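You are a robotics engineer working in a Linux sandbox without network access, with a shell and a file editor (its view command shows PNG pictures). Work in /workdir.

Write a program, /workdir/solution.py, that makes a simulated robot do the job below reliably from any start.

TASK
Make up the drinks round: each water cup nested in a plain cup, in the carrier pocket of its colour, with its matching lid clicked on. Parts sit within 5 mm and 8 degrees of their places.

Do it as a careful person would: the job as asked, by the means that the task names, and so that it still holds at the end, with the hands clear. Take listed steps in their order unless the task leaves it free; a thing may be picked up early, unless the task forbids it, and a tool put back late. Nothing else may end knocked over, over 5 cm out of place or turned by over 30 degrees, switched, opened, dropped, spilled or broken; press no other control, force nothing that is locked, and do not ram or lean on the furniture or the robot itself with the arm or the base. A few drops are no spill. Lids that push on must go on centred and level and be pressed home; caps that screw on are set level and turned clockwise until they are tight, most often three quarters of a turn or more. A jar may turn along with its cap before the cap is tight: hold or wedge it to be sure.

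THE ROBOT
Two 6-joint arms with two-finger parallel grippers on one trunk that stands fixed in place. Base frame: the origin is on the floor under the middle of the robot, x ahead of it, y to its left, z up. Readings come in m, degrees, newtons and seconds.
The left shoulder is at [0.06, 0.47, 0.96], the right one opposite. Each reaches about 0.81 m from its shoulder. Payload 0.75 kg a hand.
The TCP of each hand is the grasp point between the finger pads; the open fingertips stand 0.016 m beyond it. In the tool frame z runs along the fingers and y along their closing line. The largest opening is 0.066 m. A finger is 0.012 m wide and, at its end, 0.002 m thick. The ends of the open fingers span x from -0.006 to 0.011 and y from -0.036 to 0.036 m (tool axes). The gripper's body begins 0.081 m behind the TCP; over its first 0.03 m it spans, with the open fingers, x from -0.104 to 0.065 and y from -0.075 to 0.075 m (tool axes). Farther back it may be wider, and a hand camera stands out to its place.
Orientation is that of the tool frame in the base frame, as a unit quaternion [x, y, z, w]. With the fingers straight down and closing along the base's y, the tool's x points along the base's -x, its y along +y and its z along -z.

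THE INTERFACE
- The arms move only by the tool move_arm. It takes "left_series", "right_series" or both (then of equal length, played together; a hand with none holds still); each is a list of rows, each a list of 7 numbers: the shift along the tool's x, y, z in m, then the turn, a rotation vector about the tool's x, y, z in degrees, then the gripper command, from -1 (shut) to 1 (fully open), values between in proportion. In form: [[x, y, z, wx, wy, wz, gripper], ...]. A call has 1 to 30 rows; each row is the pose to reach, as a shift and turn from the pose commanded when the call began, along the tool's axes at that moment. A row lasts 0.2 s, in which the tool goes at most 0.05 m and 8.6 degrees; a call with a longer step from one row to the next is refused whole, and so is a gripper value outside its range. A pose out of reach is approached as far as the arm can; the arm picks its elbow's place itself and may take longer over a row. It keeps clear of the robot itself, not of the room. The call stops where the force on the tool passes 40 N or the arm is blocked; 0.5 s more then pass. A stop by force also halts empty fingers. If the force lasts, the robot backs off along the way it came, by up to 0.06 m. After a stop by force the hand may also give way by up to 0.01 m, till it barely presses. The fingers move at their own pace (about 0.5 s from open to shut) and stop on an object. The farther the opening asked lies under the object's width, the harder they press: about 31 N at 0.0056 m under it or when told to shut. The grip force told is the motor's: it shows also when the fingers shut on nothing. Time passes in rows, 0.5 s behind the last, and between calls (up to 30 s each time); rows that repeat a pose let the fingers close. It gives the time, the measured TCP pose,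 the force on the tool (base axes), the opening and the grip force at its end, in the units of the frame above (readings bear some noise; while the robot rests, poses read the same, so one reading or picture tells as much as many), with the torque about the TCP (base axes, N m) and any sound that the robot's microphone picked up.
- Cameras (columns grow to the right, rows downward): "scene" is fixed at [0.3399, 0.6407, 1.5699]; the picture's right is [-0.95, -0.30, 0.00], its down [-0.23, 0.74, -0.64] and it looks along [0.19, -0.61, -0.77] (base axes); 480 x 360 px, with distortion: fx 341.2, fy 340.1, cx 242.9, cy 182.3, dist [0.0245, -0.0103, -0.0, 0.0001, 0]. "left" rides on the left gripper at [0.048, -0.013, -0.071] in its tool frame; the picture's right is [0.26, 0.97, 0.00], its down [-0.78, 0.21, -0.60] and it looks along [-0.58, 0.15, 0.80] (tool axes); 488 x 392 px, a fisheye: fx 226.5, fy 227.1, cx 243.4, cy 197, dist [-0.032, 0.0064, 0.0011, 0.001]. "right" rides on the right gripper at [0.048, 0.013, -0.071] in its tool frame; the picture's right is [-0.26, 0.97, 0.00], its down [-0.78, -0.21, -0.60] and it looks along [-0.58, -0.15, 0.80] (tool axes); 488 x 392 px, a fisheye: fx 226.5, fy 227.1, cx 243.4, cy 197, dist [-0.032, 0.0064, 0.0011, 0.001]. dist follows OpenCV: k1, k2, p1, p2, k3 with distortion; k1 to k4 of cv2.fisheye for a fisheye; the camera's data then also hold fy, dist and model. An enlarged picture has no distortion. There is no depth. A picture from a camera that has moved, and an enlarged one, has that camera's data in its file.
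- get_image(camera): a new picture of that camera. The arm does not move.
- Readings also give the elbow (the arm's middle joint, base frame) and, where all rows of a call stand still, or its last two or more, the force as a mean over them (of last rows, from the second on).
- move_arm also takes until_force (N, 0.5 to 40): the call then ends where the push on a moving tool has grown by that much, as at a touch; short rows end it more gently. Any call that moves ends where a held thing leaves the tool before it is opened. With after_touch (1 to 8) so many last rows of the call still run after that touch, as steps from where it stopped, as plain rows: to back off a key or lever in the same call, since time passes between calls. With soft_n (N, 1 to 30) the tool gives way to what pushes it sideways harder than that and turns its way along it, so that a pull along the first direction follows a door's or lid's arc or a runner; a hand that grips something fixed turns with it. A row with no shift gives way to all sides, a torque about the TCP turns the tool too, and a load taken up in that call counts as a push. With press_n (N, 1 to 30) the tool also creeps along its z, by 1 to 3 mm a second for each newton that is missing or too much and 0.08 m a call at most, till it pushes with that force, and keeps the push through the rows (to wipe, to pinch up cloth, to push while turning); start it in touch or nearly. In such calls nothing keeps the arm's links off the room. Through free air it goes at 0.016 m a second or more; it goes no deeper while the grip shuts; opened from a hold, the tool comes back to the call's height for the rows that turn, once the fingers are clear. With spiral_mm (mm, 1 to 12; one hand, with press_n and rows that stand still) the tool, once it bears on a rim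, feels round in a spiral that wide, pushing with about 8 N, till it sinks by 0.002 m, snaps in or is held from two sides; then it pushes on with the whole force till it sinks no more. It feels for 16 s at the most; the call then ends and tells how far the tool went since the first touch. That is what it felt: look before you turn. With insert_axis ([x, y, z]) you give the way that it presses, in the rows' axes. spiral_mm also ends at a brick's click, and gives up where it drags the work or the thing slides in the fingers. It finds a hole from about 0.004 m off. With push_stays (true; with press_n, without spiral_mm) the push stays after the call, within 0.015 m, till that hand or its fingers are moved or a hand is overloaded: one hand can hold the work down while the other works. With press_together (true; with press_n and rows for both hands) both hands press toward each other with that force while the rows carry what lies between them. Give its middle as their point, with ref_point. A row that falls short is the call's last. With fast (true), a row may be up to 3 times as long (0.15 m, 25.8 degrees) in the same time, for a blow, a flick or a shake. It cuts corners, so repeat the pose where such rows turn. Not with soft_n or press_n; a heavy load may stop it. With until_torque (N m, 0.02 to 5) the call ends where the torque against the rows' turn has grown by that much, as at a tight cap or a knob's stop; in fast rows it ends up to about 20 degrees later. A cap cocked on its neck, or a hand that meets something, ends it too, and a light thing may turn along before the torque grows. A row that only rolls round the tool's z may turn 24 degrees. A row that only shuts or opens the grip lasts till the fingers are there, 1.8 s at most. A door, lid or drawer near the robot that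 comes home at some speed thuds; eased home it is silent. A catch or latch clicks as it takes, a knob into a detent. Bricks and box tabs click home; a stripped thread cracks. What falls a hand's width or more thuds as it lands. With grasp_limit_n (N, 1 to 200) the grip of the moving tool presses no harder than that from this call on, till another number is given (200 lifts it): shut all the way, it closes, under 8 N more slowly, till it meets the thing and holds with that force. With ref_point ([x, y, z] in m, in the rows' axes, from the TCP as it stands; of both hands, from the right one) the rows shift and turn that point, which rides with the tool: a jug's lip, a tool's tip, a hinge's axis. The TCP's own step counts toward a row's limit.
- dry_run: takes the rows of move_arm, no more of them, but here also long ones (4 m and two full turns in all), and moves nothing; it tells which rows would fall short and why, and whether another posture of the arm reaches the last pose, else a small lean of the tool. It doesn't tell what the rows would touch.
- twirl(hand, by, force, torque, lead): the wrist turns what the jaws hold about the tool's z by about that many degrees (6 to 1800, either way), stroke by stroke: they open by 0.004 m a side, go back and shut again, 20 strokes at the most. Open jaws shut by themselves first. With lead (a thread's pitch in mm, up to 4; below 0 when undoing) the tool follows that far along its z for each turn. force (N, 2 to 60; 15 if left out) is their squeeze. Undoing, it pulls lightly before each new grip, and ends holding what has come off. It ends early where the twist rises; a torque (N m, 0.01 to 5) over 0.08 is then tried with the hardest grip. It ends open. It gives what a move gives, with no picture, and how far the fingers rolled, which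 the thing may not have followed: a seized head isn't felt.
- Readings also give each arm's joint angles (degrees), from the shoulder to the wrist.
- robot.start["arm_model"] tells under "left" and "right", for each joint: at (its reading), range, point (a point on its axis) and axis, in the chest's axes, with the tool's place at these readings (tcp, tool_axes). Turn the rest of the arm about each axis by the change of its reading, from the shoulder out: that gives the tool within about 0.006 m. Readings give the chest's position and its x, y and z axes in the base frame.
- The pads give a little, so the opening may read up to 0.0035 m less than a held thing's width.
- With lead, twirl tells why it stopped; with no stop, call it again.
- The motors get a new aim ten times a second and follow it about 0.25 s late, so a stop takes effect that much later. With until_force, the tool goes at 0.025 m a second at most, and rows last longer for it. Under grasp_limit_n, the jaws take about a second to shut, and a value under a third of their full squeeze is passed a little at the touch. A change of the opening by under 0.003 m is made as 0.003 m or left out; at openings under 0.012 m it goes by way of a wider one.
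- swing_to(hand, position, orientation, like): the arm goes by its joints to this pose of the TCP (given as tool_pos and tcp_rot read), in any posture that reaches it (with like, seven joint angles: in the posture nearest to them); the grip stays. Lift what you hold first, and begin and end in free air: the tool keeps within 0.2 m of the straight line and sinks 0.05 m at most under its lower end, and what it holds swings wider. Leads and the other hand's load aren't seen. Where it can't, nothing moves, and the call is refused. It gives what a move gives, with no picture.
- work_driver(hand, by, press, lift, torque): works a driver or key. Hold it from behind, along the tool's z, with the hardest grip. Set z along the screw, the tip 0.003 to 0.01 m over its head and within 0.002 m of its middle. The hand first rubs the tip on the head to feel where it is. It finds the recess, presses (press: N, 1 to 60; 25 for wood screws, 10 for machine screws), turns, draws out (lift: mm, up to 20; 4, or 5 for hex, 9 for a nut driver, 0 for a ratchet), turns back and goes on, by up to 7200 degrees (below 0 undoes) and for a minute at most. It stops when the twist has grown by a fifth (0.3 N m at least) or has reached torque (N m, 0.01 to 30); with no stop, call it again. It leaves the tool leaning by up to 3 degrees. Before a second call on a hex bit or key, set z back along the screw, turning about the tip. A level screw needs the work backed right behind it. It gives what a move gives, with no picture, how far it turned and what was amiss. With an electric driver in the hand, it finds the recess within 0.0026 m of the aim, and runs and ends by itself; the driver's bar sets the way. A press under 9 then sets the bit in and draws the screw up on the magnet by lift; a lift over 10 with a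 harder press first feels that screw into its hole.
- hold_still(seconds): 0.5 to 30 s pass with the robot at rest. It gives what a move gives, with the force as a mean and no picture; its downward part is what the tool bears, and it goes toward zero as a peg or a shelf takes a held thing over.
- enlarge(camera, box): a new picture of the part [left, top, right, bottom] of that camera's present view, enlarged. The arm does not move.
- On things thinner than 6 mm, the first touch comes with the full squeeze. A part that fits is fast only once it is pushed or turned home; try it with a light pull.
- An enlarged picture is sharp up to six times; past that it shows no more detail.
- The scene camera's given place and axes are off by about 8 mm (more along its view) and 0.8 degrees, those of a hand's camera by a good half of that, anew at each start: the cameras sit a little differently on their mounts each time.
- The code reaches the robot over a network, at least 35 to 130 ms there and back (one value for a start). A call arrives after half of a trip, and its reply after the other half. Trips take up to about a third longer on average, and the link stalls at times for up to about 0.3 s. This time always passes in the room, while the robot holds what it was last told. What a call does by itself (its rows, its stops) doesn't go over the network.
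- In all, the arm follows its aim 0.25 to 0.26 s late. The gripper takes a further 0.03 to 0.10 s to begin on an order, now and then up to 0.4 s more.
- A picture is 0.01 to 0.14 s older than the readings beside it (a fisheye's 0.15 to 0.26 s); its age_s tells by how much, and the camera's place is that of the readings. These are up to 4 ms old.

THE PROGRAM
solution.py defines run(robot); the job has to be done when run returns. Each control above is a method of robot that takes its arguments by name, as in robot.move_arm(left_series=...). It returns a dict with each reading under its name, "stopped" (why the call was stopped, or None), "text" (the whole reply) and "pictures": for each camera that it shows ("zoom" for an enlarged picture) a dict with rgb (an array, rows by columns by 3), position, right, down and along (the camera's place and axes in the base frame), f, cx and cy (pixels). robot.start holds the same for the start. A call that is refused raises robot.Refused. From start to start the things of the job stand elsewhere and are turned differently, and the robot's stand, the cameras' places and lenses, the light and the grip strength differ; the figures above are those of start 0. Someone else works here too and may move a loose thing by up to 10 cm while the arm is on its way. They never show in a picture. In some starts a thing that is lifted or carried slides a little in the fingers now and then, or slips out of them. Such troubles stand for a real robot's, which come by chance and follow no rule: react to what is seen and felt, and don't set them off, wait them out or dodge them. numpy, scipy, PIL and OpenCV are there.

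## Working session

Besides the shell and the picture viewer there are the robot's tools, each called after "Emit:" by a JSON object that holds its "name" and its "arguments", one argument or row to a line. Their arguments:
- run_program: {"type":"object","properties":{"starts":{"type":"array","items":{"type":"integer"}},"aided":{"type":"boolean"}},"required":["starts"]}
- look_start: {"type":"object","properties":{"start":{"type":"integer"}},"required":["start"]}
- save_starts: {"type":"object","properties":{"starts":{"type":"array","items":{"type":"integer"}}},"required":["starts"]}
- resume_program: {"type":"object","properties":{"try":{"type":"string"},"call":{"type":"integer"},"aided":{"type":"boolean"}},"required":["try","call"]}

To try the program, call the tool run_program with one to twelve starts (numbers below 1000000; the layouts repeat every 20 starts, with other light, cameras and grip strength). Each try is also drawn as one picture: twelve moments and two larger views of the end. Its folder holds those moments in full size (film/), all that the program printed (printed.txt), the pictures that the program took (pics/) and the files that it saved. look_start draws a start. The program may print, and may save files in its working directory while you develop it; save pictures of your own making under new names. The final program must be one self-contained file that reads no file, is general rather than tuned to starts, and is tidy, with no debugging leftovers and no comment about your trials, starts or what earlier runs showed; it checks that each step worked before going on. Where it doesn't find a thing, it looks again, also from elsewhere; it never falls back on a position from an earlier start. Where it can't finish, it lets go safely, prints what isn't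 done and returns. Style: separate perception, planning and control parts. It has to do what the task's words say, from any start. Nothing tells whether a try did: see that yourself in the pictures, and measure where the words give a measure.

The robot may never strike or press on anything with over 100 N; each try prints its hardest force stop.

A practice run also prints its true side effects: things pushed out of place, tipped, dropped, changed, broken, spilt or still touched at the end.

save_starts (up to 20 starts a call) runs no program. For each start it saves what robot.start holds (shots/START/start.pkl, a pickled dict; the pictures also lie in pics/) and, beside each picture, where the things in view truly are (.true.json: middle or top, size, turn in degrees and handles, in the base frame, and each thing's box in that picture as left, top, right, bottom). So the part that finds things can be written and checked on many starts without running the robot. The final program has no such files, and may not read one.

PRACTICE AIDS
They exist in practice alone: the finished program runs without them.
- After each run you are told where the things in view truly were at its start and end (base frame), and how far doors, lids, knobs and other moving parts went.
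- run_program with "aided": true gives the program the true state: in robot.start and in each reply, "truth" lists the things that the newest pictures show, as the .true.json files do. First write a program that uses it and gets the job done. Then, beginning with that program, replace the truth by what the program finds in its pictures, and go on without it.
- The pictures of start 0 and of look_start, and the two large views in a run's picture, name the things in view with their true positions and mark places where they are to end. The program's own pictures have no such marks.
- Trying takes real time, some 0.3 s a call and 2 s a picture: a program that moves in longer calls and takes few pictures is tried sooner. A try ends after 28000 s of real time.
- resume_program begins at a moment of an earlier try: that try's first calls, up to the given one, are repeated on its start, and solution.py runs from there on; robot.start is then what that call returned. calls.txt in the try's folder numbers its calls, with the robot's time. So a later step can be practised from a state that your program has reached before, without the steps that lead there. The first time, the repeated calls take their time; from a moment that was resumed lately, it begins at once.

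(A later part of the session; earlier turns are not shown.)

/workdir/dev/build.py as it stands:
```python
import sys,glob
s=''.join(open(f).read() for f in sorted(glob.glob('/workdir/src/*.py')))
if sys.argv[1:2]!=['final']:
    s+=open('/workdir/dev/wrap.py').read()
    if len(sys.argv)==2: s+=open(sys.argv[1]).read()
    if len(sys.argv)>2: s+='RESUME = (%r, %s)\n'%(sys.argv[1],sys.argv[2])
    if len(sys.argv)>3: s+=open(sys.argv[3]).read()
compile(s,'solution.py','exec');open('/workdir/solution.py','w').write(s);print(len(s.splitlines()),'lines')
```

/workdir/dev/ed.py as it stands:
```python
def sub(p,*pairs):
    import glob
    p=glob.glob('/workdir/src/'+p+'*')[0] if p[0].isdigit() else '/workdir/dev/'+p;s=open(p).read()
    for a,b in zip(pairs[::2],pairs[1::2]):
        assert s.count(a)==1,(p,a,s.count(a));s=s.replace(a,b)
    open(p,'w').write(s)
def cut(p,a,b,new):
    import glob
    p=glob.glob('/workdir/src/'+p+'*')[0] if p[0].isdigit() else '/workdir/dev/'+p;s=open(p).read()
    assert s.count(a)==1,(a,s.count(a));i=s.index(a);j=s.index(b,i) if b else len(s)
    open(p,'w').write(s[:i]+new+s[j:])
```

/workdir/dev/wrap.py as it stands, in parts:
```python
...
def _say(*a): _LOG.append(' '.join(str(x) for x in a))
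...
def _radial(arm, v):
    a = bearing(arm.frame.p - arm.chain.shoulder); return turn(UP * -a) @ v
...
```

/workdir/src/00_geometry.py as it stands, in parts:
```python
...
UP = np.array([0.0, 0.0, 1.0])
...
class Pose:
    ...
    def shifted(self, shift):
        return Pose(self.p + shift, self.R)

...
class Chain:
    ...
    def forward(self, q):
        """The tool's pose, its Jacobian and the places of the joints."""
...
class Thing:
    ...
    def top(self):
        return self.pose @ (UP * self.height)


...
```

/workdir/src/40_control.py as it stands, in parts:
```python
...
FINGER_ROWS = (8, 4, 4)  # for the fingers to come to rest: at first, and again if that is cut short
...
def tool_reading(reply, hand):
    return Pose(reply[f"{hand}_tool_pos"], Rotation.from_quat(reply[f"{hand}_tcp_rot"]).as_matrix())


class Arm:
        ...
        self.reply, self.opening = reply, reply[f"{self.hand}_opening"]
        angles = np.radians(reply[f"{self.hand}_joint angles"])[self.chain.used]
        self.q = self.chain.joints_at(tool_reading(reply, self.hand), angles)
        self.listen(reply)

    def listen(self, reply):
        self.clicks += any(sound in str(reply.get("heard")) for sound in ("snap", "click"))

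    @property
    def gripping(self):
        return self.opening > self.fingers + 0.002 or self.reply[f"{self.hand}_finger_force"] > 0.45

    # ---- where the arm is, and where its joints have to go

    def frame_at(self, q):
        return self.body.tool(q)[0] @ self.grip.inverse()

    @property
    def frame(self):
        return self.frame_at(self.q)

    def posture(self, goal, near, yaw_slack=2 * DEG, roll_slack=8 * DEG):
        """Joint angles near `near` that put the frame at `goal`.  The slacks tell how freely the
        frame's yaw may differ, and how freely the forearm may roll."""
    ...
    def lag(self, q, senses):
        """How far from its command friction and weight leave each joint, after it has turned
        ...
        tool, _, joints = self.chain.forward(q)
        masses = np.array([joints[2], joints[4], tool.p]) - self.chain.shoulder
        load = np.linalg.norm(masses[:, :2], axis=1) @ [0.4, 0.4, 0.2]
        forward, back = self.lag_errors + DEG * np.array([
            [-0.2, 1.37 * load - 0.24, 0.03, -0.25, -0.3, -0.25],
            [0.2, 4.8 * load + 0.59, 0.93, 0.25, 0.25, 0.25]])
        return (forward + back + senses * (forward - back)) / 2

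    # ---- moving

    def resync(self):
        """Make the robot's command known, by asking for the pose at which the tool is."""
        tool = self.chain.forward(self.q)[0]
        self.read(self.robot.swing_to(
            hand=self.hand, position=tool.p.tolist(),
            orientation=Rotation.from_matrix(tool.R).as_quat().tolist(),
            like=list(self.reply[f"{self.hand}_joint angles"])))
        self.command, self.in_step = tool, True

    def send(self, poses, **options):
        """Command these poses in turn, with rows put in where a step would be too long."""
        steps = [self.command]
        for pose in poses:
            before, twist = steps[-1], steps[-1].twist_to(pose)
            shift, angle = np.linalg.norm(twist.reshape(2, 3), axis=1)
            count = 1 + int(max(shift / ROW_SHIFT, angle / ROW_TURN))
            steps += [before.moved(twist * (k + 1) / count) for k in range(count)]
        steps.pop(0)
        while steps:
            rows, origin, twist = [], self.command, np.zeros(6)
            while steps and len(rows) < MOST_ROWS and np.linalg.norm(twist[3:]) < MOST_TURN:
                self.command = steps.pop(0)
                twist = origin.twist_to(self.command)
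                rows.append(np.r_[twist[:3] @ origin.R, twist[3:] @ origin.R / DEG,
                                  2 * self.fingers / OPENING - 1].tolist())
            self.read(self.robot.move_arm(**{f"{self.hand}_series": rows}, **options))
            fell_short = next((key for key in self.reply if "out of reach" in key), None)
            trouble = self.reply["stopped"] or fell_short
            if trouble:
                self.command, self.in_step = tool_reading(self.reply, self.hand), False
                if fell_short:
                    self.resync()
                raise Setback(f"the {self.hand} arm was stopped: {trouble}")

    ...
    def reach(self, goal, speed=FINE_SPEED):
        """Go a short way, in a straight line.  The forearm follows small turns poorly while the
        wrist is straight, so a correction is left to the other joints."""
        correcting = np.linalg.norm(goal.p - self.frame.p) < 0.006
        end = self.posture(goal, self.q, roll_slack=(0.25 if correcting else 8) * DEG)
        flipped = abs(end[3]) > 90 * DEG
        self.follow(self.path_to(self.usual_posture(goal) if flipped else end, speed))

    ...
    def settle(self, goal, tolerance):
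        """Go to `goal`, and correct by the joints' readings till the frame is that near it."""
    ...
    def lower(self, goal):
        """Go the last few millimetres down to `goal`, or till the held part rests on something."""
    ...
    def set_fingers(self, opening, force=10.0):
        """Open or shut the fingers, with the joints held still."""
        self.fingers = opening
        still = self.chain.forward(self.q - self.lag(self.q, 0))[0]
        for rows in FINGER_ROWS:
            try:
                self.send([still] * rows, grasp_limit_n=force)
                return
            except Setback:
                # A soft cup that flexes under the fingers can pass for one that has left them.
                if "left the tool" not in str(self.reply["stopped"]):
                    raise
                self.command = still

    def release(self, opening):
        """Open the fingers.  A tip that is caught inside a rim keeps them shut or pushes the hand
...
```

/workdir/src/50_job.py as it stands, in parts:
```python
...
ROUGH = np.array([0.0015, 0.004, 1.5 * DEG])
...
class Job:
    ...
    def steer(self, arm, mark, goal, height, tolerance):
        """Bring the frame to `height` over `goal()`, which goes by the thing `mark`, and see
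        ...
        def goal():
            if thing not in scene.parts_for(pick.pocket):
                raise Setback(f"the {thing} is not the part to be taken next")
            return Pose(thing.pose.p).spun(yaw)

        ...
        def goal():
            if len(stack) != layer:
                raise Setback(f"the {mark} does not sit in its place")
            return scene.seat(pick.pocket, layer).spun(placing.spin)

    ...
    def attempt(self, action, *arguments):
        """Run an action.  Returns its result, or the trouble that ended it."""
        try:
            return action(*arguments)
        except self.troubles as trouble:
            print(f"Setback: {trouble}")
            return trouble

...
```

```bash
cd /workdir; f=$(ls -d runs/044*); cut -c1-250 $f/log.txt | sed 's/ F \[.*//' | head -90
```

```text
   #278 l move n12 err [-1.7 -0.8  1.8] [-0.2 -0.5 -0.2] want [-28.44, -50.97, 30.66, -8.82, 32.52, 21.96] miss [0.04, -0.7, 0.24, 0.19, -0.06, -0.19]
   #280 r move n18 err [0.6 0.2 5.1] [-0.1 -0.8  0.3] want [5.07, 21.24, 29.56, 0.44, -92.32, 0.27] miss [-0.05, -0.91, 0.28, -0.63, -0.21, 0.32]
TRIAL 0 at [ 19.9  -4.4 148.3  -0.6 -15.8   0.3] [ 424.  -329.3  832.5] tool [ 405.8 -337.4  898.5]
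   #281 r move n9 err [-0.6 -0.6  3.9] [-0.1 -0.6  0.1] want [0.3, -14.99, -7.7, 0.44, 22.69, 0.01] miss [-0.13, -0.76, 0.15, 0.79, 0.06, -0.98]
   RISEN [ 20.1 -20.2 140.7   0.6   6.9  -0.7] lean 0.5626833478216016
   #282 r move n8 err [ 0.9 -2.5  3.8] [-0.2 -0.7 -0.2] want [-0.12, 0.19, 2.27, -0.61, 18.07, 0.65] miss [-0.39, -0.77, 0.06, -0.12, -0.01, -0.16]
   #283 r move n9 err [ 1.2 -0.6  3.7] [-0.2 -0.6  0.2] want [0.39, 18.33, 4.94, 8.12, -40.57, -5.84] miss [-0.17, -0.55, 0.02, -0.69, -0.01, 0.26]
TRIAL 8 at [ 19.8  -3.  148.    7.3 -15.6  -5.7] [ 425.1 -339.1  823.2] tool [ 408.1 -345.5  889.7]
   #284 r move n9 err [ 0.3 -3.   3.5] [-0.3 -0.7 -0.4] want [-1.31, -15.31, -7.35, -2.18, 22.76, 0.1] miss [-0.21, -0.62, 0.23, -2.76, -0.37, 2.66]
   RISEN [ 18.3 -18.9 140.9   2.4   6.8  -3. ] lean 0.787665160936745
   #285 r move n7 err [-1.4 -0.6 -0.1] [-0.2 -0.   0.4] want [1.7, -1.08, 2.09, -2.36, 18.21, 2.97] miss [-0.08, -0.29, 0.26, 0.1, 0.02, -0.58]
   #286 r move n9 err [ 1.9 -0.5  2.3] [-0.1 -0.5  0.1] want [0.08, 17.36, 4.74, -8.1, -36.4, 6.58] miss [-0.15, -0.17, -0.06, -0.59, -0.31, 0.33]
TRIAL -8 at [ 19.8  -3.1 147.9  -8.6 -11.7   6.3] [ 407.9 -330.   813. ] tool [ 395.5 -336.1  880.5]
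   #287 r move n9 err [0.2 0.2 3.1] [-0.3 -0.3  0.2] want [1.63, -15.26, -7.36, 4.92, 22.78, -2.19] miss [0.19, -0.46, -0.15, -0.9, 0.36, 0.69]
   RISEN [ 21.7 -18.8 140.4  -4.6  11.4   4.8] lean 0.3768069824501238
   #288 r move n7 err [ 0.5 -1.2  1.9] [-0.2 -0.5  0.3] want [-1.66, -1.17, 2.57, 4.57, 13.55, -4.83] miss [-0.29, -0.46, 0.15, 0.42, -0.19, -0.96]
   #289 r move n9 err [0.9 0.2 1. ] [-0.2 -0.1  0.2] want [0.29, 15.98, 4.85, 14.58, -36.09, -10.29] miss [0.12, -0.07, -0.19, 0.81, 0.16, -0.98]
TRIAL 15 at [ 20.1  -4.6 147.8  15.8 -11.1 -12.2] [ 415.5 -344.8  821.2] tool [ 401.8 -350.3  888.5]
   #290 r move n9 err [-0.7 -0.6  0.5] [-0.3 -0.2  0.1] want [-2.54, -14.73, -7.78, -7.86, 22.92, 3.77] miss [0.04, -0.28, 0.24, -0.68, -0.16, 0.4]
   RISEN [ 17.6 -19.6 140.3   7.3  11.7  -8.1] lean 0.3466216416282923
   #291 r move n7 err [-1.9 -0.8 -1.4] [-0.3  0.3  0.1] want [2.38, -0.44, 2.72, -7.27, 13.35, 8.06] miss [0.1, -0.04, 0.24, -0.67, 0.07, 0.45]
   #292 r move n8 err [0.8 0.3 0.7] [-0.2 -0.1  0.1] want [-0.1, 16.4, 4.76, -14.33, -33.29, 10.8] miss [0.17, -0.02, -0.16, 0.82, 0.16, -0.93]
TRIAL -15 at [ 20.2  -3.7 147.8 -14.2  -8.1  10.3] [ 396.5 -332.2  807.1] tool [ 387.2 -336.2  875.2]
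   #293 r move n9 err [-0.5 -0.5  0.5] [-0.3 -0.1  0.1] want [2.07, -15.04, -7.52, 9.66, 22.87, -6.03] miss [0.13, -0.21, 0.12, -1.07, 0.01, 0.85]
   RISEN [ 22.4 -18.9 140.4  -5.6  14.8   5.1] lean 0.33222299750099754
   #294 r move n6 err [ 0.3 -1.3  1.8] [-0.3 -0.2  0.1] want [-2.37, -1.08, 2.55, 5.58, 10.18, -5.14] miss [-0.06, -0.32, -0.06, -0.4, 0.16, 0.06]
   #295 r move n9 err [-0.1 -1.3 -0.3] [-0.3  0.1  0.1] want [0.06, 16.06, 5.06, 25.4, -37.46, -18.81] miss [-0.09, 0.06, -0.05, 0.56, 0.04, -0.91]
TRIAL 25 at [ 19.9  -4.2 147.9  25.6 -12.3 -19.7] [ 418.4 -354.7  819.6] tool [ 404.4 -359.4  886.9]
   #296 r move n9 err [-0.3  0.7  0.1] [-0.1 -0.2  0.2] want [-4.35, -14.97, -7.62, -13.25, 23.77, 6.18] miss [0.16, -0.15, 0.25, 0.07, -0.33, -0.22]
   RISEN [ 15.7 -19.3 140.6  12.4  11.2 -13.7] lean 0.26812968170437723
   #297 r move n7 err [-0.3 -0.8 -0.2] [-0.1  0.1  0.1] want [4.28, -0.67, 2.42, -12.38, 13.83, 13.69] miss [-0.14, 0.03, -0.03, 0.1, 0.12, -0.4]
   #298 r move n9 err [ 0.3 -0.2  1.2] [-0.3 -0.1 -0.1] want [0.14, 16.98, 5.03, -25.1, -39.43, 19.15] miss [0.28, -0.25, -0.01, 1.5, 0.3, -1.36]
TRIAL -25 at [ 20.3  -3.2 148.  -23.5 -14.   17.4] [ 404.7 -311.9  817.8] tool [ 391.4 -320.1  884.9]
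   #299 r move n9 err [0.3 0.1 0.2] [-0.2 -0.   0.3] want [4.6, -15.41, -7.24, 11.78, 23.87, -4.27] miss [-0.01, 0.02, -0.04, 0.55, -0.05, -0.9]
   RISEN [ 24.9 -18.6 140.7 -11.2   9.8  12.2] lean 0.20797866560087536
   #300 r move n7 err [-0.5 -1.2 -1.1] [-0.3  0.  -0.1] want [-4.88, -1.36, 2.29, 11.16, 15.19, -12.23] miss [0.08, 0.07, 0.18, -0.86, -0.2, 0.81]
   #301 r move n9 err [ 1.3 -1.7  1.1] [-0.4 -0.3  0.1] want [-0.08, 17.02, 4.82, 40.86, -36.42, -30.81] miss [-0.14, -0.02, -0.07, -0.17, -0.25, -0.3]
TRIAL 40 at [ 19.9  -2.9 147.9  39.8 -11.9 -30.3] [ 411.9 -366.5  806.9] tool [ 400.9 -370.1  874.8]
   #302 r move n9 err [-0.8 -1.8 -0. ] [-0.3  0.1  0.2] want [-6.25, -15.49, -7.18, -25.79, 25.25, 14.79] miss [-0.27, -0.12, 0.02, 0.09, 0.24, -0.62]
   RISEN [ 13.3 -18.5 140.8  14.1  13.6 -16.1] lean 0.3408984747257758
   #303 r move n6 err [-0.2 -0.1  0.7] [-0.2 -0.1  0.2] want [6.67, -1.47, 2.22, -14.13, 11.39, 16.13] miss [0.12, -0.21, 0.06, -0.31, 0.03, 0.06]
   #304 r move n9 err [0.6 0.1 0.9] [-0.3 -0.2  0.3] want [-0.12, 17.81, 4.94, -39.69, -36.25, 29.94] miss [0.1, -0.13, -0.02, 0.26, 0.03, -0.57]
TRIAL -40 at [ 20.1  -2.5 148.  -39.7 -11.2  29.4] [ 387.4 -315.1  802. ] tool [ 378.8 -320.   870.2]
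   #305 r move n9 err [-0.6 -0.3 -1. ] [-0.3  0.1  0.1] want [6.14, -15.73, -6.97, 28.23, 25.29, -17.09] miss [0.2, 0.04, 0.16, -1.5, -0.05, 1.32]
   RISEN [ 26.4 -18.2 141.2 -13.   14.   13.7] lean 0.3574254473165293
   #306 r move n6 err [ 0.6 -0.8  0.7] [-0.3 -0.1  0.1] want [-6.45, -1.78, 1.83, 13.01, 10.96, -13.65] miss [0.08, -0.05, -0.08, -0.59, 0.01, 0.37]
   #307 r move n13 err [ 1.7 -1.7  0.3] [-0.4 -0.1 -0.1] want [-0.08, 17.44, 5.08, 60.59, -35.11, -45.37] miss [0.06, 0.22, -0.25, 0.94, -0.45, -1.05]
TRIAL 60 at [ 20.1  -2.4 147.8  60.9 -10.6 -46.1] [ 399.  -374.6  795.1] tool [ 392.8 -378.5  863.6]
   #308 r move n18 err [-1.4 -1.  -0.8] [-0.3  0.4  0.2] want [0.07, -15.35, -7.23, -90.21, 30.55, 88.41] miss [-0.11, 0.01, -0.05, 0.64, 0.38, -1.05]
   RISEN [ 20.  -17.7 140.5 -28.6  20.4  41.3] lean 0.515967720441141
   #309 r move n9 err [ 1.2 -1.   0.6] [ 0.  -0.2 -0.2] want [-0.02, -2.27, 2.53, 28.62, 4.62, -41.31] miss [-0.24, 0.08, -0.13, 0.16, -0.11, -0.21]
   #310 r move n13 err [-0.3 -0.   0.4] [-0.2 -0.1  0.2] want [0.24, 15.67, 5.13, -60.16, -35.14, 45.21] miss [0.05, -0.15, 0.15, 0.6, -0.02, -0.86]
TRIAL -60 at [ 20.   -4.4 148.1 -59.4 -10.3  44.1] [ 377.3 -314.8  804.7] tool [ 369.3 -317.6  873.1]
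   #311 r move n7 err [ 0.3 -0.6 -0.6] [-0.2  0.1  0.2] want [9.76, -11.81, -4.63, 28.5, 23.13, -10.77] miss [-0.09, 0.19, -0.1, 0.21, -0.01, -0.59]
   RISEN [ 29.7 -16.  143.4 -30.7  12.9  32.8] lean 0.11097917982732775
   #312 r move n8 err [ 0.4 -0.7  0.8] [-0.1 -0.1 -0.1] want [-9.72, -3.97, -0.42, 30.69, 12.15, -32.78] miss [-0.01, -0.1, -0.04, -0.36, 0.01, 0.33]
   #313 r move n9 err [-0.5 -0.4 -0.6] [-0.2  0.3  0.3] want [0.01, 16.65, 5.04, 4.36, -40.85, -3.33] miss [-0.25, 0.02, -0.1, -1.25, 0.38, 0.71]
TRIAL 4 at [ 19.8  -3.4 147.9   2.8 -15.5  -2.3] [ 425.3 -334.2  826.9] tool [ 408.  -341.4  893.2]
   #314 r move n9 err [-0.2 -1.4 -0.5] [-0.1 -0.1 -0.2] want [-0.39, -15.11, -7.48, -0.63, 22.6, 0.02] miss [-0.12, 0.02, 0.15, -0.88, -0.23, 0.8]
   RISEN [ 19.2 -18.5 140.6   1.2   6.9  -1.5] lean 0.13761504828921384
   #315 r move n7 err [-0.2  0.2 -0.3] [-0.2  0.1  0.5] want [0.76, -1.48, 2.44, -1.24, 18.1, 1.47] miss [0.08, 0.06, -0.03, 0.05, 0.07, -0.5]
   #316 r move n9 err [-0.2 -1.5  0.2] [-0.3 -0.1 -0.2] want [-0.08, 15.05, 5.03, -4.05, -38.87, 3.5] miss [0.04, -0.08, 0.12, 1.57, -0.11, -1.55]
TRIAL -4 at [ 20.   -5.  148.1  -2.4 -13.9   1.5] [ 419.5 -328.9  831.1] tool [ 402.7 -336.4  897.5]
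   #317 r move n9 err [ 0.1  0.4 -0. ] [-0.3 -0.   0.4] want [0.63, -14.75, -7.85, 1.24, 22.62, -0.28] miss [0.06, 0.02, -0.01, 0.43, -0.01, -0.84]
   RISEN [ 20.7 -19.7 140.3  -0.8   8.7   0.3] lean 0.28210341481774065
   #318 r move n7 err [-1.  -0.7 -0.8] [-0.2  0.1 -0.1] want [-0.73, -0.3, 2.74, 0.76, 16.3, -0.33] miss [0.06, -0.03, 0.15, -0.54, 0.01, 0.54]
   #319 r move n8 err [ 0.6 -0.6  0.9] [-0.1 -0.  -0.1] want [-0.06, 16.4, 4.85, 12.54, -35.22, -9.54] miss [0.01, -0.1, -0.13, 1.05, 0.17, -1.07]
TRIAL 12 at [ 20.   -3.7 147.9  13.1 -10.  -10.1] [ 409.3 -344.6  812.8] tool [ 397.8 -349.7  880.5]
   #320 r move n9 err [ 0.2 -0.7  0.3] [-0.1 -0.  -0.1] want [-1.94, -15.0, -7.56, -7.04, 22.82, 3.78] miss [-0.03, -0.0, -0.05, -0.55, 0.02, 0.49]
   RISEN [ 18.  -18.7 140.3   5.5  12.8  -5.8] lean 0.11878822274851523
   #321 r move n6 err [-1.3  0.1 -0.3] [-0.   0.1  0.2] want [1.95, -1.27, 2.74, -5.46, 12.21, 5.81] miss [-0.01, -0.17, 0.16, 0.16, 0.11, -0.3]
   #322 r move n9 err [ 0.8 -0.7  0.4] [ 0.  -0.1  0.1] want [0.01, 17.69, 4.84, -12.16, -40.87, 9.3] miss [-0.23, 0.05, -0.11, -0.77, -0.08, 0.56]
TRIAL -12 at [ 19.8  -2.4 147.9 -12.8 -15.8   9.6] [ 416.5 -319.1  820.2] tool [ 401.1 -327.8  886.8]
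   #323 r move n9 err [ 0.5  1.  -0.6] [-0.2  0.1  0.3] want [2.76, -15.51, -7.13, 4.79, 23.05, -0.34] miss [0.15, 0.22, -0.12, 0.26, 0.01, -0.5]
   RISEN [ 22.7 -17.7 140.6  -7.7   7.2   8.7] lean 0.20822285231134452
   #324 r move n7 err [ 1.2 -0.1  1. ] [-0.  -0.4  0.2] want [-2.69, -2.28, 2.36, 7.73, 17.78, -8.71] miss [-0.13, -0.13, 0.05, 0.42, -0.33, -0.67]
```

```bash
cd /workdir/dev; python3 - <<'E'
from ed import *
sub('40','''                self.command, self.in_step = tool_reading(self.reply, self.hand), False
''','''                self.command, self.in_step = self.still, False
''','''    # ---- moving

    def resync''','''    @property
    def still(self):
        """The command that holds the arm where it is, and about the one that a stop leaves."""
        return self.chain.forward(self.q - self.lag(self.q, 0))[0]

    # ---- moving

    def resync''','''        still = self.chain.forward(self.q - self.lag(self.q, 0))[0]
        for rows in FINGER_ROWS:
            try:
                self.send([still] * rows, grasp_limit_n=force)''','''        for rows in FINGER_ROWS:
            try:
                self.send([self.still] * rows, grasp_limit_n=force)''','''                    raise
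                self.command = still
''','''                    raise
''')
E
cat > e16.py <<'E'
_rh = release_height
def release_height(cup, grip): return _rh(cup, grip) - 0.004
def experiment(job, hand, pocket, R):
    for a in job.arms.values(): a.in_step = False; a.lag_errors *= 0
    outcome = True
    for _ in range(30):
        if all(len(s) >= 2 for s in job.scene.stacks): break
        outcome = job.attempt(job.recover if isinstance(outcome, Exception) else job.step)
        _say('CARRIER', job.scene.carrier.pose.p * 1000)
E
cd ..; python3 dev/build.py 043_start77 109 dev/e16.py
```

```text
2051 lines
```

Emit:
{"name": "resume_program", "arguments": {
  "try": "043_start77",
  "call": 109,
  "aided": true
}}

```text
start 77: the program ran to its end; ended at 339 s after 73 calls; force stops 0; side effects: none; picture: runs/045_start77/film.png
truly, at the start (base frame, m): cup carrier middle [0.491, 0.035, 0.771], turned -89.0 degrees; plain cup middle [0.552, 0.247, 0.786], turned -14.0 degrees; water cup middle [0.333, -0.281, 0.786], turned 79.0 degrees; plain cup middle [0.573, 0.373, 0.786], turned -40.0 degrees; water cup middle [0.405, -0.167, 0.786], turned -89.0 degrees; plain cup middle [0.444, 0.202, 0.786], turned -178.0 degrees; water cup middle [0.435, -0.302, 0.786], turned -178.0 degrees; plain cup middle [0.324, 0.256, 0.786], turned 46.0 degrees; water cup middle [0.562, -0.137, 0.786], turned -122.0 degrees; cup lid middle [0.339, -0.013, 0.763], turned -89.0 degrees; cup lid middle [0.327, 0.358, 0.763], turned 5.0 degrees; cup lid middle [0.341, -0.103, 0.763], turned -89.0 degrees; cup lid middle [0.337, 0.077, 0.763], turned -89.0 degrees; drinks tray middle [0.446, 0.034, 0.754], turned -89.0 degrees
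truly, at the end (base frame, m): cup carrier middle [0.491, 0.035, 0.771], turned -89.0 degrees; plain cup middle [0.539, -0.011, 0.79], turned -35.0 degrees; water cup middle [0.537, 0.081, 0.803], turned 93.0 degrees; plain cup middle [0.537, 0.081, 0.79], turned -69.0 degrees; water cup middle [0.539, -0.011, 0.803], turned -89.0 degrees; plain cup middle [0.447, -0.011, 0.79], turned 164.0 degrees; water cup middle [0.446, 0.081, 0.801], turned -146.0 degrees; plain cup middle [0.446, 0.081, 0.79], turned 42.0 degrees; water cup middle [0.447, -0.011, 0.802], turned -106.0 degrees; cup lid middle [0.339, -0.013, 0.763], turned -89.0 degrees; cup lid middle [0.327, 0.358, 0.763], turned 5.0 degrees; cup lid middle [0.341, -0.103, 0.763], turned -89.0 degrees; cup lid middle [0.337, 0.077, 0.763], turned -89.0 degrees; drinks tray middle [0.446, 0.034, 0.754], turned -89.0 degrees; drinks leaflet middle [0.746, 0.118, 0.883], turned -90.0 degrees
calls 182 looks 24 robot time 339.1 wall 187
```

```bash
cd /workdir; f=$(ls -d runs/045*); awk '/DELIVER/{p=1} /^TAKE/{p=0;print} p' $f/log.txt | sed 's/want.*miss/miss/' | cut -c1-170 | grep -v LOOK
```

```text
 DELIVER blue water cup
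   #111 r move n14 err [-1.2  1.6 -1.4] [ 0.5  0.5 -0.4] miss [0.04, 0.3, -0.46, 0.21, 0.67, 0.5] F [-15.3, -15.0, -2.3]
   #113 r move n3 err [-1.5 -0.2 -1.3] [-0.2  0.4  0. ] miss [0.07, 0.13, -0.15, -0.25, 0.46, 0.09] F [1.5, 1.1, 3.6]
  steered z0.829 [-1.8  0.1 -0.4] [-0.2  0.1  0. ] q [43.7 48.6 49.9  0.2 51.6  0.2]
   #115 r move n9 err [-0.4 -0.3 -0.4] [-0.   0.1  0.3] miss [-0.07, 0.05, -0.04, 0.26, 0.11, -0.55] F [1.6, 1.8, 3.8]
   #116 r move n3 err [ 1.1 -0.6  2.4] [-0.1 -0.3  0.1] miss [-0.05, -0.14, -0.11, 0.01, -0.02, -0.15] F [3.8, 2.6, 6.5]
   #117 r move n3 err [ 0.5 -1.3  0.1] [ 0.  -0.3  0.2] miss [-0.17, -0.14, 0.36, 0.29, -0.51, -0.53] F [-5.0, -6.2, 3.5]
   #118 fingers 0.066 -> 0.0656 force 0.1 drift [0.  0.8 0.5]
   #119 r move n9 err [-0.7 -0.5 -2.3] [-0.1  0.2  0. ] miss [0.0, 0.02, 0.35, -0.13, -0.21, -0.04] F [0.6, -0.3, -6.2]
 SEATED blue water cup [0.2 0.1 0.1] [  0.9  -0.2 179.9] 1.0 [531.5  -7.  772.4]
CARRIER [484.3  38.7 754.7]
STEP at call 120
TAKE right red water cup [ 328.8 -278.   755.1] pocket 0 tilt 52 cost 8.6
 DELIVER red water cup
   #131 r move n20 err [-1.3  1.8 -3. ] [0.2 0.5 0.1] miss [0.1, 0.23, -0.14, 0.2, 0.46, -0.03] F [-13.5, -17.4, -0.4]
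   #133 r move n6 err [-1.7  1.7 -2.6] [ 0.1  0.3 -0. ] miss [0.15, -0.09, 0.51, -0.24, -0.14, 0.39] F [0.9, 1.6, 3.5]
   #134 r move n1 err [-1.1  0.7 -2.7] [-0.1  0.3  0.2] miss [0.06, 0.14, 0.07, 0.05, 0.12, -0.25] F [-14.1, -15.3, 0.5]
  steered z0.829 [-0.5  0.7 -3. ] [0.3 0.6 0. ] q [48.8 52.6 52.3  2.5 22.8 -3.2]
   #136 r move n9 err [-0.5 -0.9 -0.2] [-0.2  0.3 -0.1] miss [-0.02, 0.05, -0.24, -0.52, 0.47, 0.4] F [1.9, 1.8, 3.0]
   #137 r move n3 err [ 1.5 -0.4  3.9] [-0.1 -0.4  0. ] miss [-0.02, -0.23, -0.09, -0.08, -0.08, -0.02] F [0.3, 0.4, 4.8]
   #138 r move n3 err [ 1.5 -0.4  3.6] [ 0.1 -0.3 -0.1] miss [-0.04, -0.18, -0.17, 0.03, 0.0, 0.15] F [-1.1, -1.9, 5.1]
   #139 r move n3 err [ 2.  -0.7  3.3] [ 0.  -0.6  0.1] miss [-0.11, -0.16, 0.01, 0.77, -0.47, -0.87] F [5.2, 5.0, 5.0]
   #140 fingers 0.066 -> 0.0660 force 0.1 drift [-0.3 -0.6 -0.3]
   #141 r move n9 err [ 0.4 -0.7 -2. ] [-0.2  0.1 -0.1] miss [0.03, 0.29, -0.18, -0.57, -0.04, 0.48] F [-0.4, -0.8, -6.1]
 SEATED red water cup [ 0.2 -0.6 -2.1] [  -0.6   -0.3 -168. ] 1.0 [529.4  84.9 770.4]
CARRIER [484.3  39.  754.7]
STEP at call 142
TAKE right yellow water cup [ 556.8 -132.6  755. ] pocket 2 tilt 20 cost 0.1
 DELIVER yellow water cup
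   #152 r move n9 err [-0.5  0.5 -2. ] [ 0.1  0.2 -0.1] miss [0.02, 0.17, 0.04, 0.07, 0.0, 0.11] F [11.5, 12.5, -2.5]
   #154 r move n6 err [ 0.5  0.5 -0.1] [ 0.1 -0.1  0.1] miss [0.0, 0.07, -0.1, 0.14, -0.02, -0.09] F [1.1, 2.2, 3.3]
  steered z0.829 [0.7 0.5 0.3] [ 0.2 -0.2  0. ] q [49.5 40.1 62.   1.  58.  -1. ]
   #156 r move n10 err [0.7 0.1 1.8] [ 0.1 -0.1  0.1] miss [-0.06, -0.12, -0.1, 0.21, 0.08, -0.2] F [1.3, 2.2, 5.6]
   #157 r move n5 err [ 2.4 -0.1  5. ] [-0.1 -0.6  0.1] miss [0.01, -0.38, -0.15, -0.04, -0.04, -0.07] F [0.7, 0.8, 7.1]
   #158 r move n5 err [1.4 0.2 2.2] [ 0.  -0.4  0.3] miss [-0.01, -0.19, -0.0, 0.15, -0.17, -0.38] F [2.5, 2.3, 6.5]
   #159 r move n1 err [0.9 0.2 1.8] [-0.  -0.1  0. ] miss [0.02, -0.05, -0.24, -0.01, 0.19, 0.02] F [-8.2, -9.0, 4.1]
   #160 fingers 0.066 -> 0.0656 force 0.0 drift [-1.  -0.2 -1.4]
   #161 r move n10 err [ 1.5 -0.4  1.8] [ 0.  -0.4 -0.2] miss [-0.03, -0.11, -0.05, -0.04, -0.24, 0.17] F [5.5, 5.7, -3.3]
 SEATED yellow water cup [-0.1  0.4 -2.9] [  -0.8   -0.6 -168. ] 0.9359534078239756 [440.3  -8.1 769.4]
CARRIER [484.5  38.5 754.6]
STEP at call 162
TAKE right green water cup [ 430.7 -298.5  755.1] pocket 1 tilt 32 cost 2.3
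 DELIVER green water cup
   #172 r move n17 err [-0.4 -0.1 -2.2] [ 0.1  0.  -0. ] miss [-0.05, -0.09, 0.57, 0.12, -0.46, -0.03] F [-12.6, -18.8, -3.1]
   #174 r move n6 err [-0.7 -0.4 -3. ] [-0.1  0.1 -0. ] miss [-0.01, 0.0, 0.54, -0.05, -0.46, -0.0] F [2.8, 2.5, 3.8]
  steered z0.830 [-1.3 -0.4 -1.7] [-0.3 -0.5  0. ] q [54.7 49.6 48.   0.7 51.2 -2.2]
   #176 r move n9 err [-1.1  0.3  0.6] [0.1 0.1 0.2] miss [-0.07, -0.22, 0.29, 0.38, 0.06, -0.43] F [-9.5, -13.3, 4.5]
   #177 r move n5 err [ 1.6 -0.   1.7] [-0.1 -0.4  0.2] miss [-0.0, -0.06, -0.08, 0.07, -0.22, -0.27] F [-4.8, -7.3, 3.4]
   #178 r move n1 err [1.3 0.1 1.6] [-0.  -0.2  0.1] miss [-0.0, -0.0, -0.22, 0.06, -0.01, -0.14] F [-3.9, -5.7, 4.7]
   #179 r move n1 err [1.3 0.1 1.6] [-0.  -0.2  0. ] miss [0.01, -0.0, -0.22, 0.01, -0.01, -0.05] F [8.6, 11.5, 1.7]
   #180 fingers 0.066 -> 0.0660 force 0.0 drift [ 0.4 -0.1  0.9]
   #181 r move n9 err [-0.4  0.2 -1.4] [ 0.1  0.1 -0.1] miss [-0.01, -0.05, 0.34, 0.07, -0.23, 0.05] F [0.3, 0.8, -6.3]
 SEATED green water cup [ 0.1  0.8 -2.2] [  -0.6   -0.5 -150. ] 1.0 [438.1  82.8 770.3]
CARRIER [484.5  37.8 754.6]
```

```bash
cd /workdir/dev; cat > e17.py <<'E'
SIDE = [1]
def nest(self, arm, mark, goal):
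    self.steer(arm, mark, goal, mark.top[2] - goal().p[2] + 0.008, ROUGH)
    down = goal().shifted(release_height(arm.held, arm.grip) * UP)
    arm.settle(down.shifted(0.005 * UP), ROUGH * [1.2, 0.75, 1])
    SIDE[0] *= -1
    arm.reach(down.shifted(0.005 * UP + SIDE[0] * 0.003 * (down @ arm.grip).R[:, 1]))
    arm.lower(down.shifted(-0.005 * UP + SIDE[0] * 0.003 * (down @ arm.grip).R[:, 1]))
    _say('   DOWN', _radial(arm, arm.frame.p - down.p) * 1000)
    self._down = down
Job.nest = nest
def experiment(job, hand, pocket, R):
    for a in job.arms.values(): a.in_step = False; a.lag_errors *= 0
    outcome = True
    for _ in range(30):
        if all(len(s) >= 2 for s in job.scene.stacks): break
        outcome = job.attempt(job.recover if isinstance(outcome, Exception) else job.step)
        _say('CARRIER', job.scene.carrier.pose.p * 1000)
E
cd ..; python3 dev/build.py 043_start77 109 dev/e17.py
```

```text
2060 lines
```

Emit:
{"name": "resume_program", "arguments": {
  "try": "043_start77",
  "call": 109,
  "aided": true
}}

```text
start 77: the program ran to its end; ended at 360 s after 85 calls; force stops 0; side effects: none; picture: runs/046_start77/film.png
truly, at the start (base frame, m): cup carrier middle [0.491, 0.035, 0.771], turned -89.0 degrees; plain cup middle [0.552, 0.247, 0.786], turned -14.0 degrees; water cup middle [0.333, -0.281, 0.786], turned 79.0 degrees; plain cup middle [0.573, 0.373, 0.786], turned -40.0 degrees; water cup middle [0.405, -0.167, 0.786], turned -89.0 degrees; plain cup middle [0.444, 0.202, 0.786], turned -178.0 degrees; water cup middle [0.435, -0.302, 0.786], turned -178.0 degrees; plain cup middle [0.324, 0.256, 0.786], turned 46.0 degrees; water cup middle [0.562, -0.137, 0.786], turned -122.0 degrees; cup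 lid middle [0.339, -0.013, 0.763], turned -89.0 degrees; cup lid middle [0.327, 0.358, 0.763], turned 5.0 degrees; cup lid middle [0.341, -0.103, 0.763], turned -89.0 degrees; cup lid middle [0.337, 0.077, 0.763], turned -89.0 degrees; drinks tray middle [0.446, 0.034, 0.754], turned -89.0 degrees
truly, at the end (base frame, m): cup carrier middle [0.491, 0.035, 0.771], turned -89.0 degrees; plain cup middle [0.539, -0.01, 0.79], turned -36.0 degrees; water cup middle [0.536, 0.082, 0.803], turned 93.0 degrees; plain cup middle [0.536, 0.082, 0.79], turned -69.0 degrees; water cup middle [0.539, -0.01, 0.803], turned -90.0 degrees; plain cup middle [0.448, -0.012, 0.79], turned 164.0 degrees; water cup middle [0.443, 0.081, 0.801], turned -147.0 degrees; plain cup middle [0.443, 0.081, 0.79], turned 38.0 degrees; water cup middle [0.448, -0.012, 0.803], turned -106.0 degrees; cup lid middle [0.339, -0.013, 0.763], turned -89.0 degrees; cup lid middle [0.327, 0.358, 0.763], turned 5.0 degrees; cup lid middle [0.341, -0.103, 0.763], turned -89.0 degrees; cup lid middle [0.337, 0.077, 0.763], turned -89.0 degrees; drinks tray middle [0.446, 0.034, 0.754], turned -89.0 degrees; drinks leaflet middle [0.746, 0.118, 0.883], turned -90.0 degrees
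calls 194 looks 24 robot time 360.2 wall 265
```

```bash
cd /workdir; f=$(ls -d runs/046*); awk '/DOWN/{p=1} /^TAKE/{p=0;print} p' $f/log.txt | sed 's/want.*miss.*F/F/' | cut -c1-170 | grep -v "LOOK\|STEP"
```

```text
   DOWN [ 2.1 -2.2 -1.9]
   #122 fingers 0.066 -> 0.0660 force 0.1 drift [1.  0.2 2.7]
   #123 r move n9 err [ 0.4 -0.6  0.7] [-0.1  0.1 -0.1] F [0.6, -0.6, -5.5]
 SEATED blue water cup [ 0.3  0.4 -0.1] [  0.9   0.1 179.9] 1.0 [531.6  -6.7 772.3]
CARRIER [484.4  38.5 754.7]
TAKE right red water cup [ 328.7 -278.1  755.1] pocket 0 tilt 52 cost 8.5
   DOWN [ 1.5  2.2 -2. ]
   #145 fingers 0.066 -> 0.0660 force 0.2 drift [ 0.  -0.6 -0.1]
   #146 r move n9 err [ 0.  -0.7 -1.2] [-0.1 -0.2 -0.1] F [1.0, 1.1, -7.1]
 SEATED red water cup [-0.7 -0.4 -2.7] [  -0.8   -0.7 -168. ] 1.0 [528.5  85.2 769.8]
CARRIER [484.7  38.8 754.7]
TAKE right yellow water cup [ 556.8 -132.8  755.1] pocket 2 tilt 20 cost 0.1
   DOWN [ 1.9 -1.6 -1.9]
   #166 fingers 0.066 -> 0.0660 force 0.1 drift [-0.3 -1.  -1.1]
   #167 r move n9 err [ 1.6 -0.1  1.8] [ 0.1 -0.2 -0.1] F [0.2, 0.2, -5.7]
 SEATED yellow water cup [ 0.3 -0.4 -2.6] [  -1.    -0.3 -168. ] 0.9522351648184451 [440.9  -9.4 769.8]
CARRIER [484.6  38.5 754.6]
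TAKE right green water cup [ 430.7 -298.6  755.1] pocket 1 tilt 32 cost 2.3
   DOWN [ 1.   2.2 -2.5]
   #192 fingers 0.066 -> 0.0656 force 0.0 drift [ 0.  -0.3 -0.4]
   #193 r move n9 err [0.1 0.1 0.3] [ 0.  -0.2 -0.2] F [0.5, -0.2, -5.4]
 SEATED green water cup [-1.5  1.9 -2. ] [   0.    -0.3 -150. ] 1.0 [436.8  83.1 770.5]
CARRIER [485.2  37.7 754.5]
```

```bash
cd /workdir; python3 dev/build.py
```

```text
2041 lines
```

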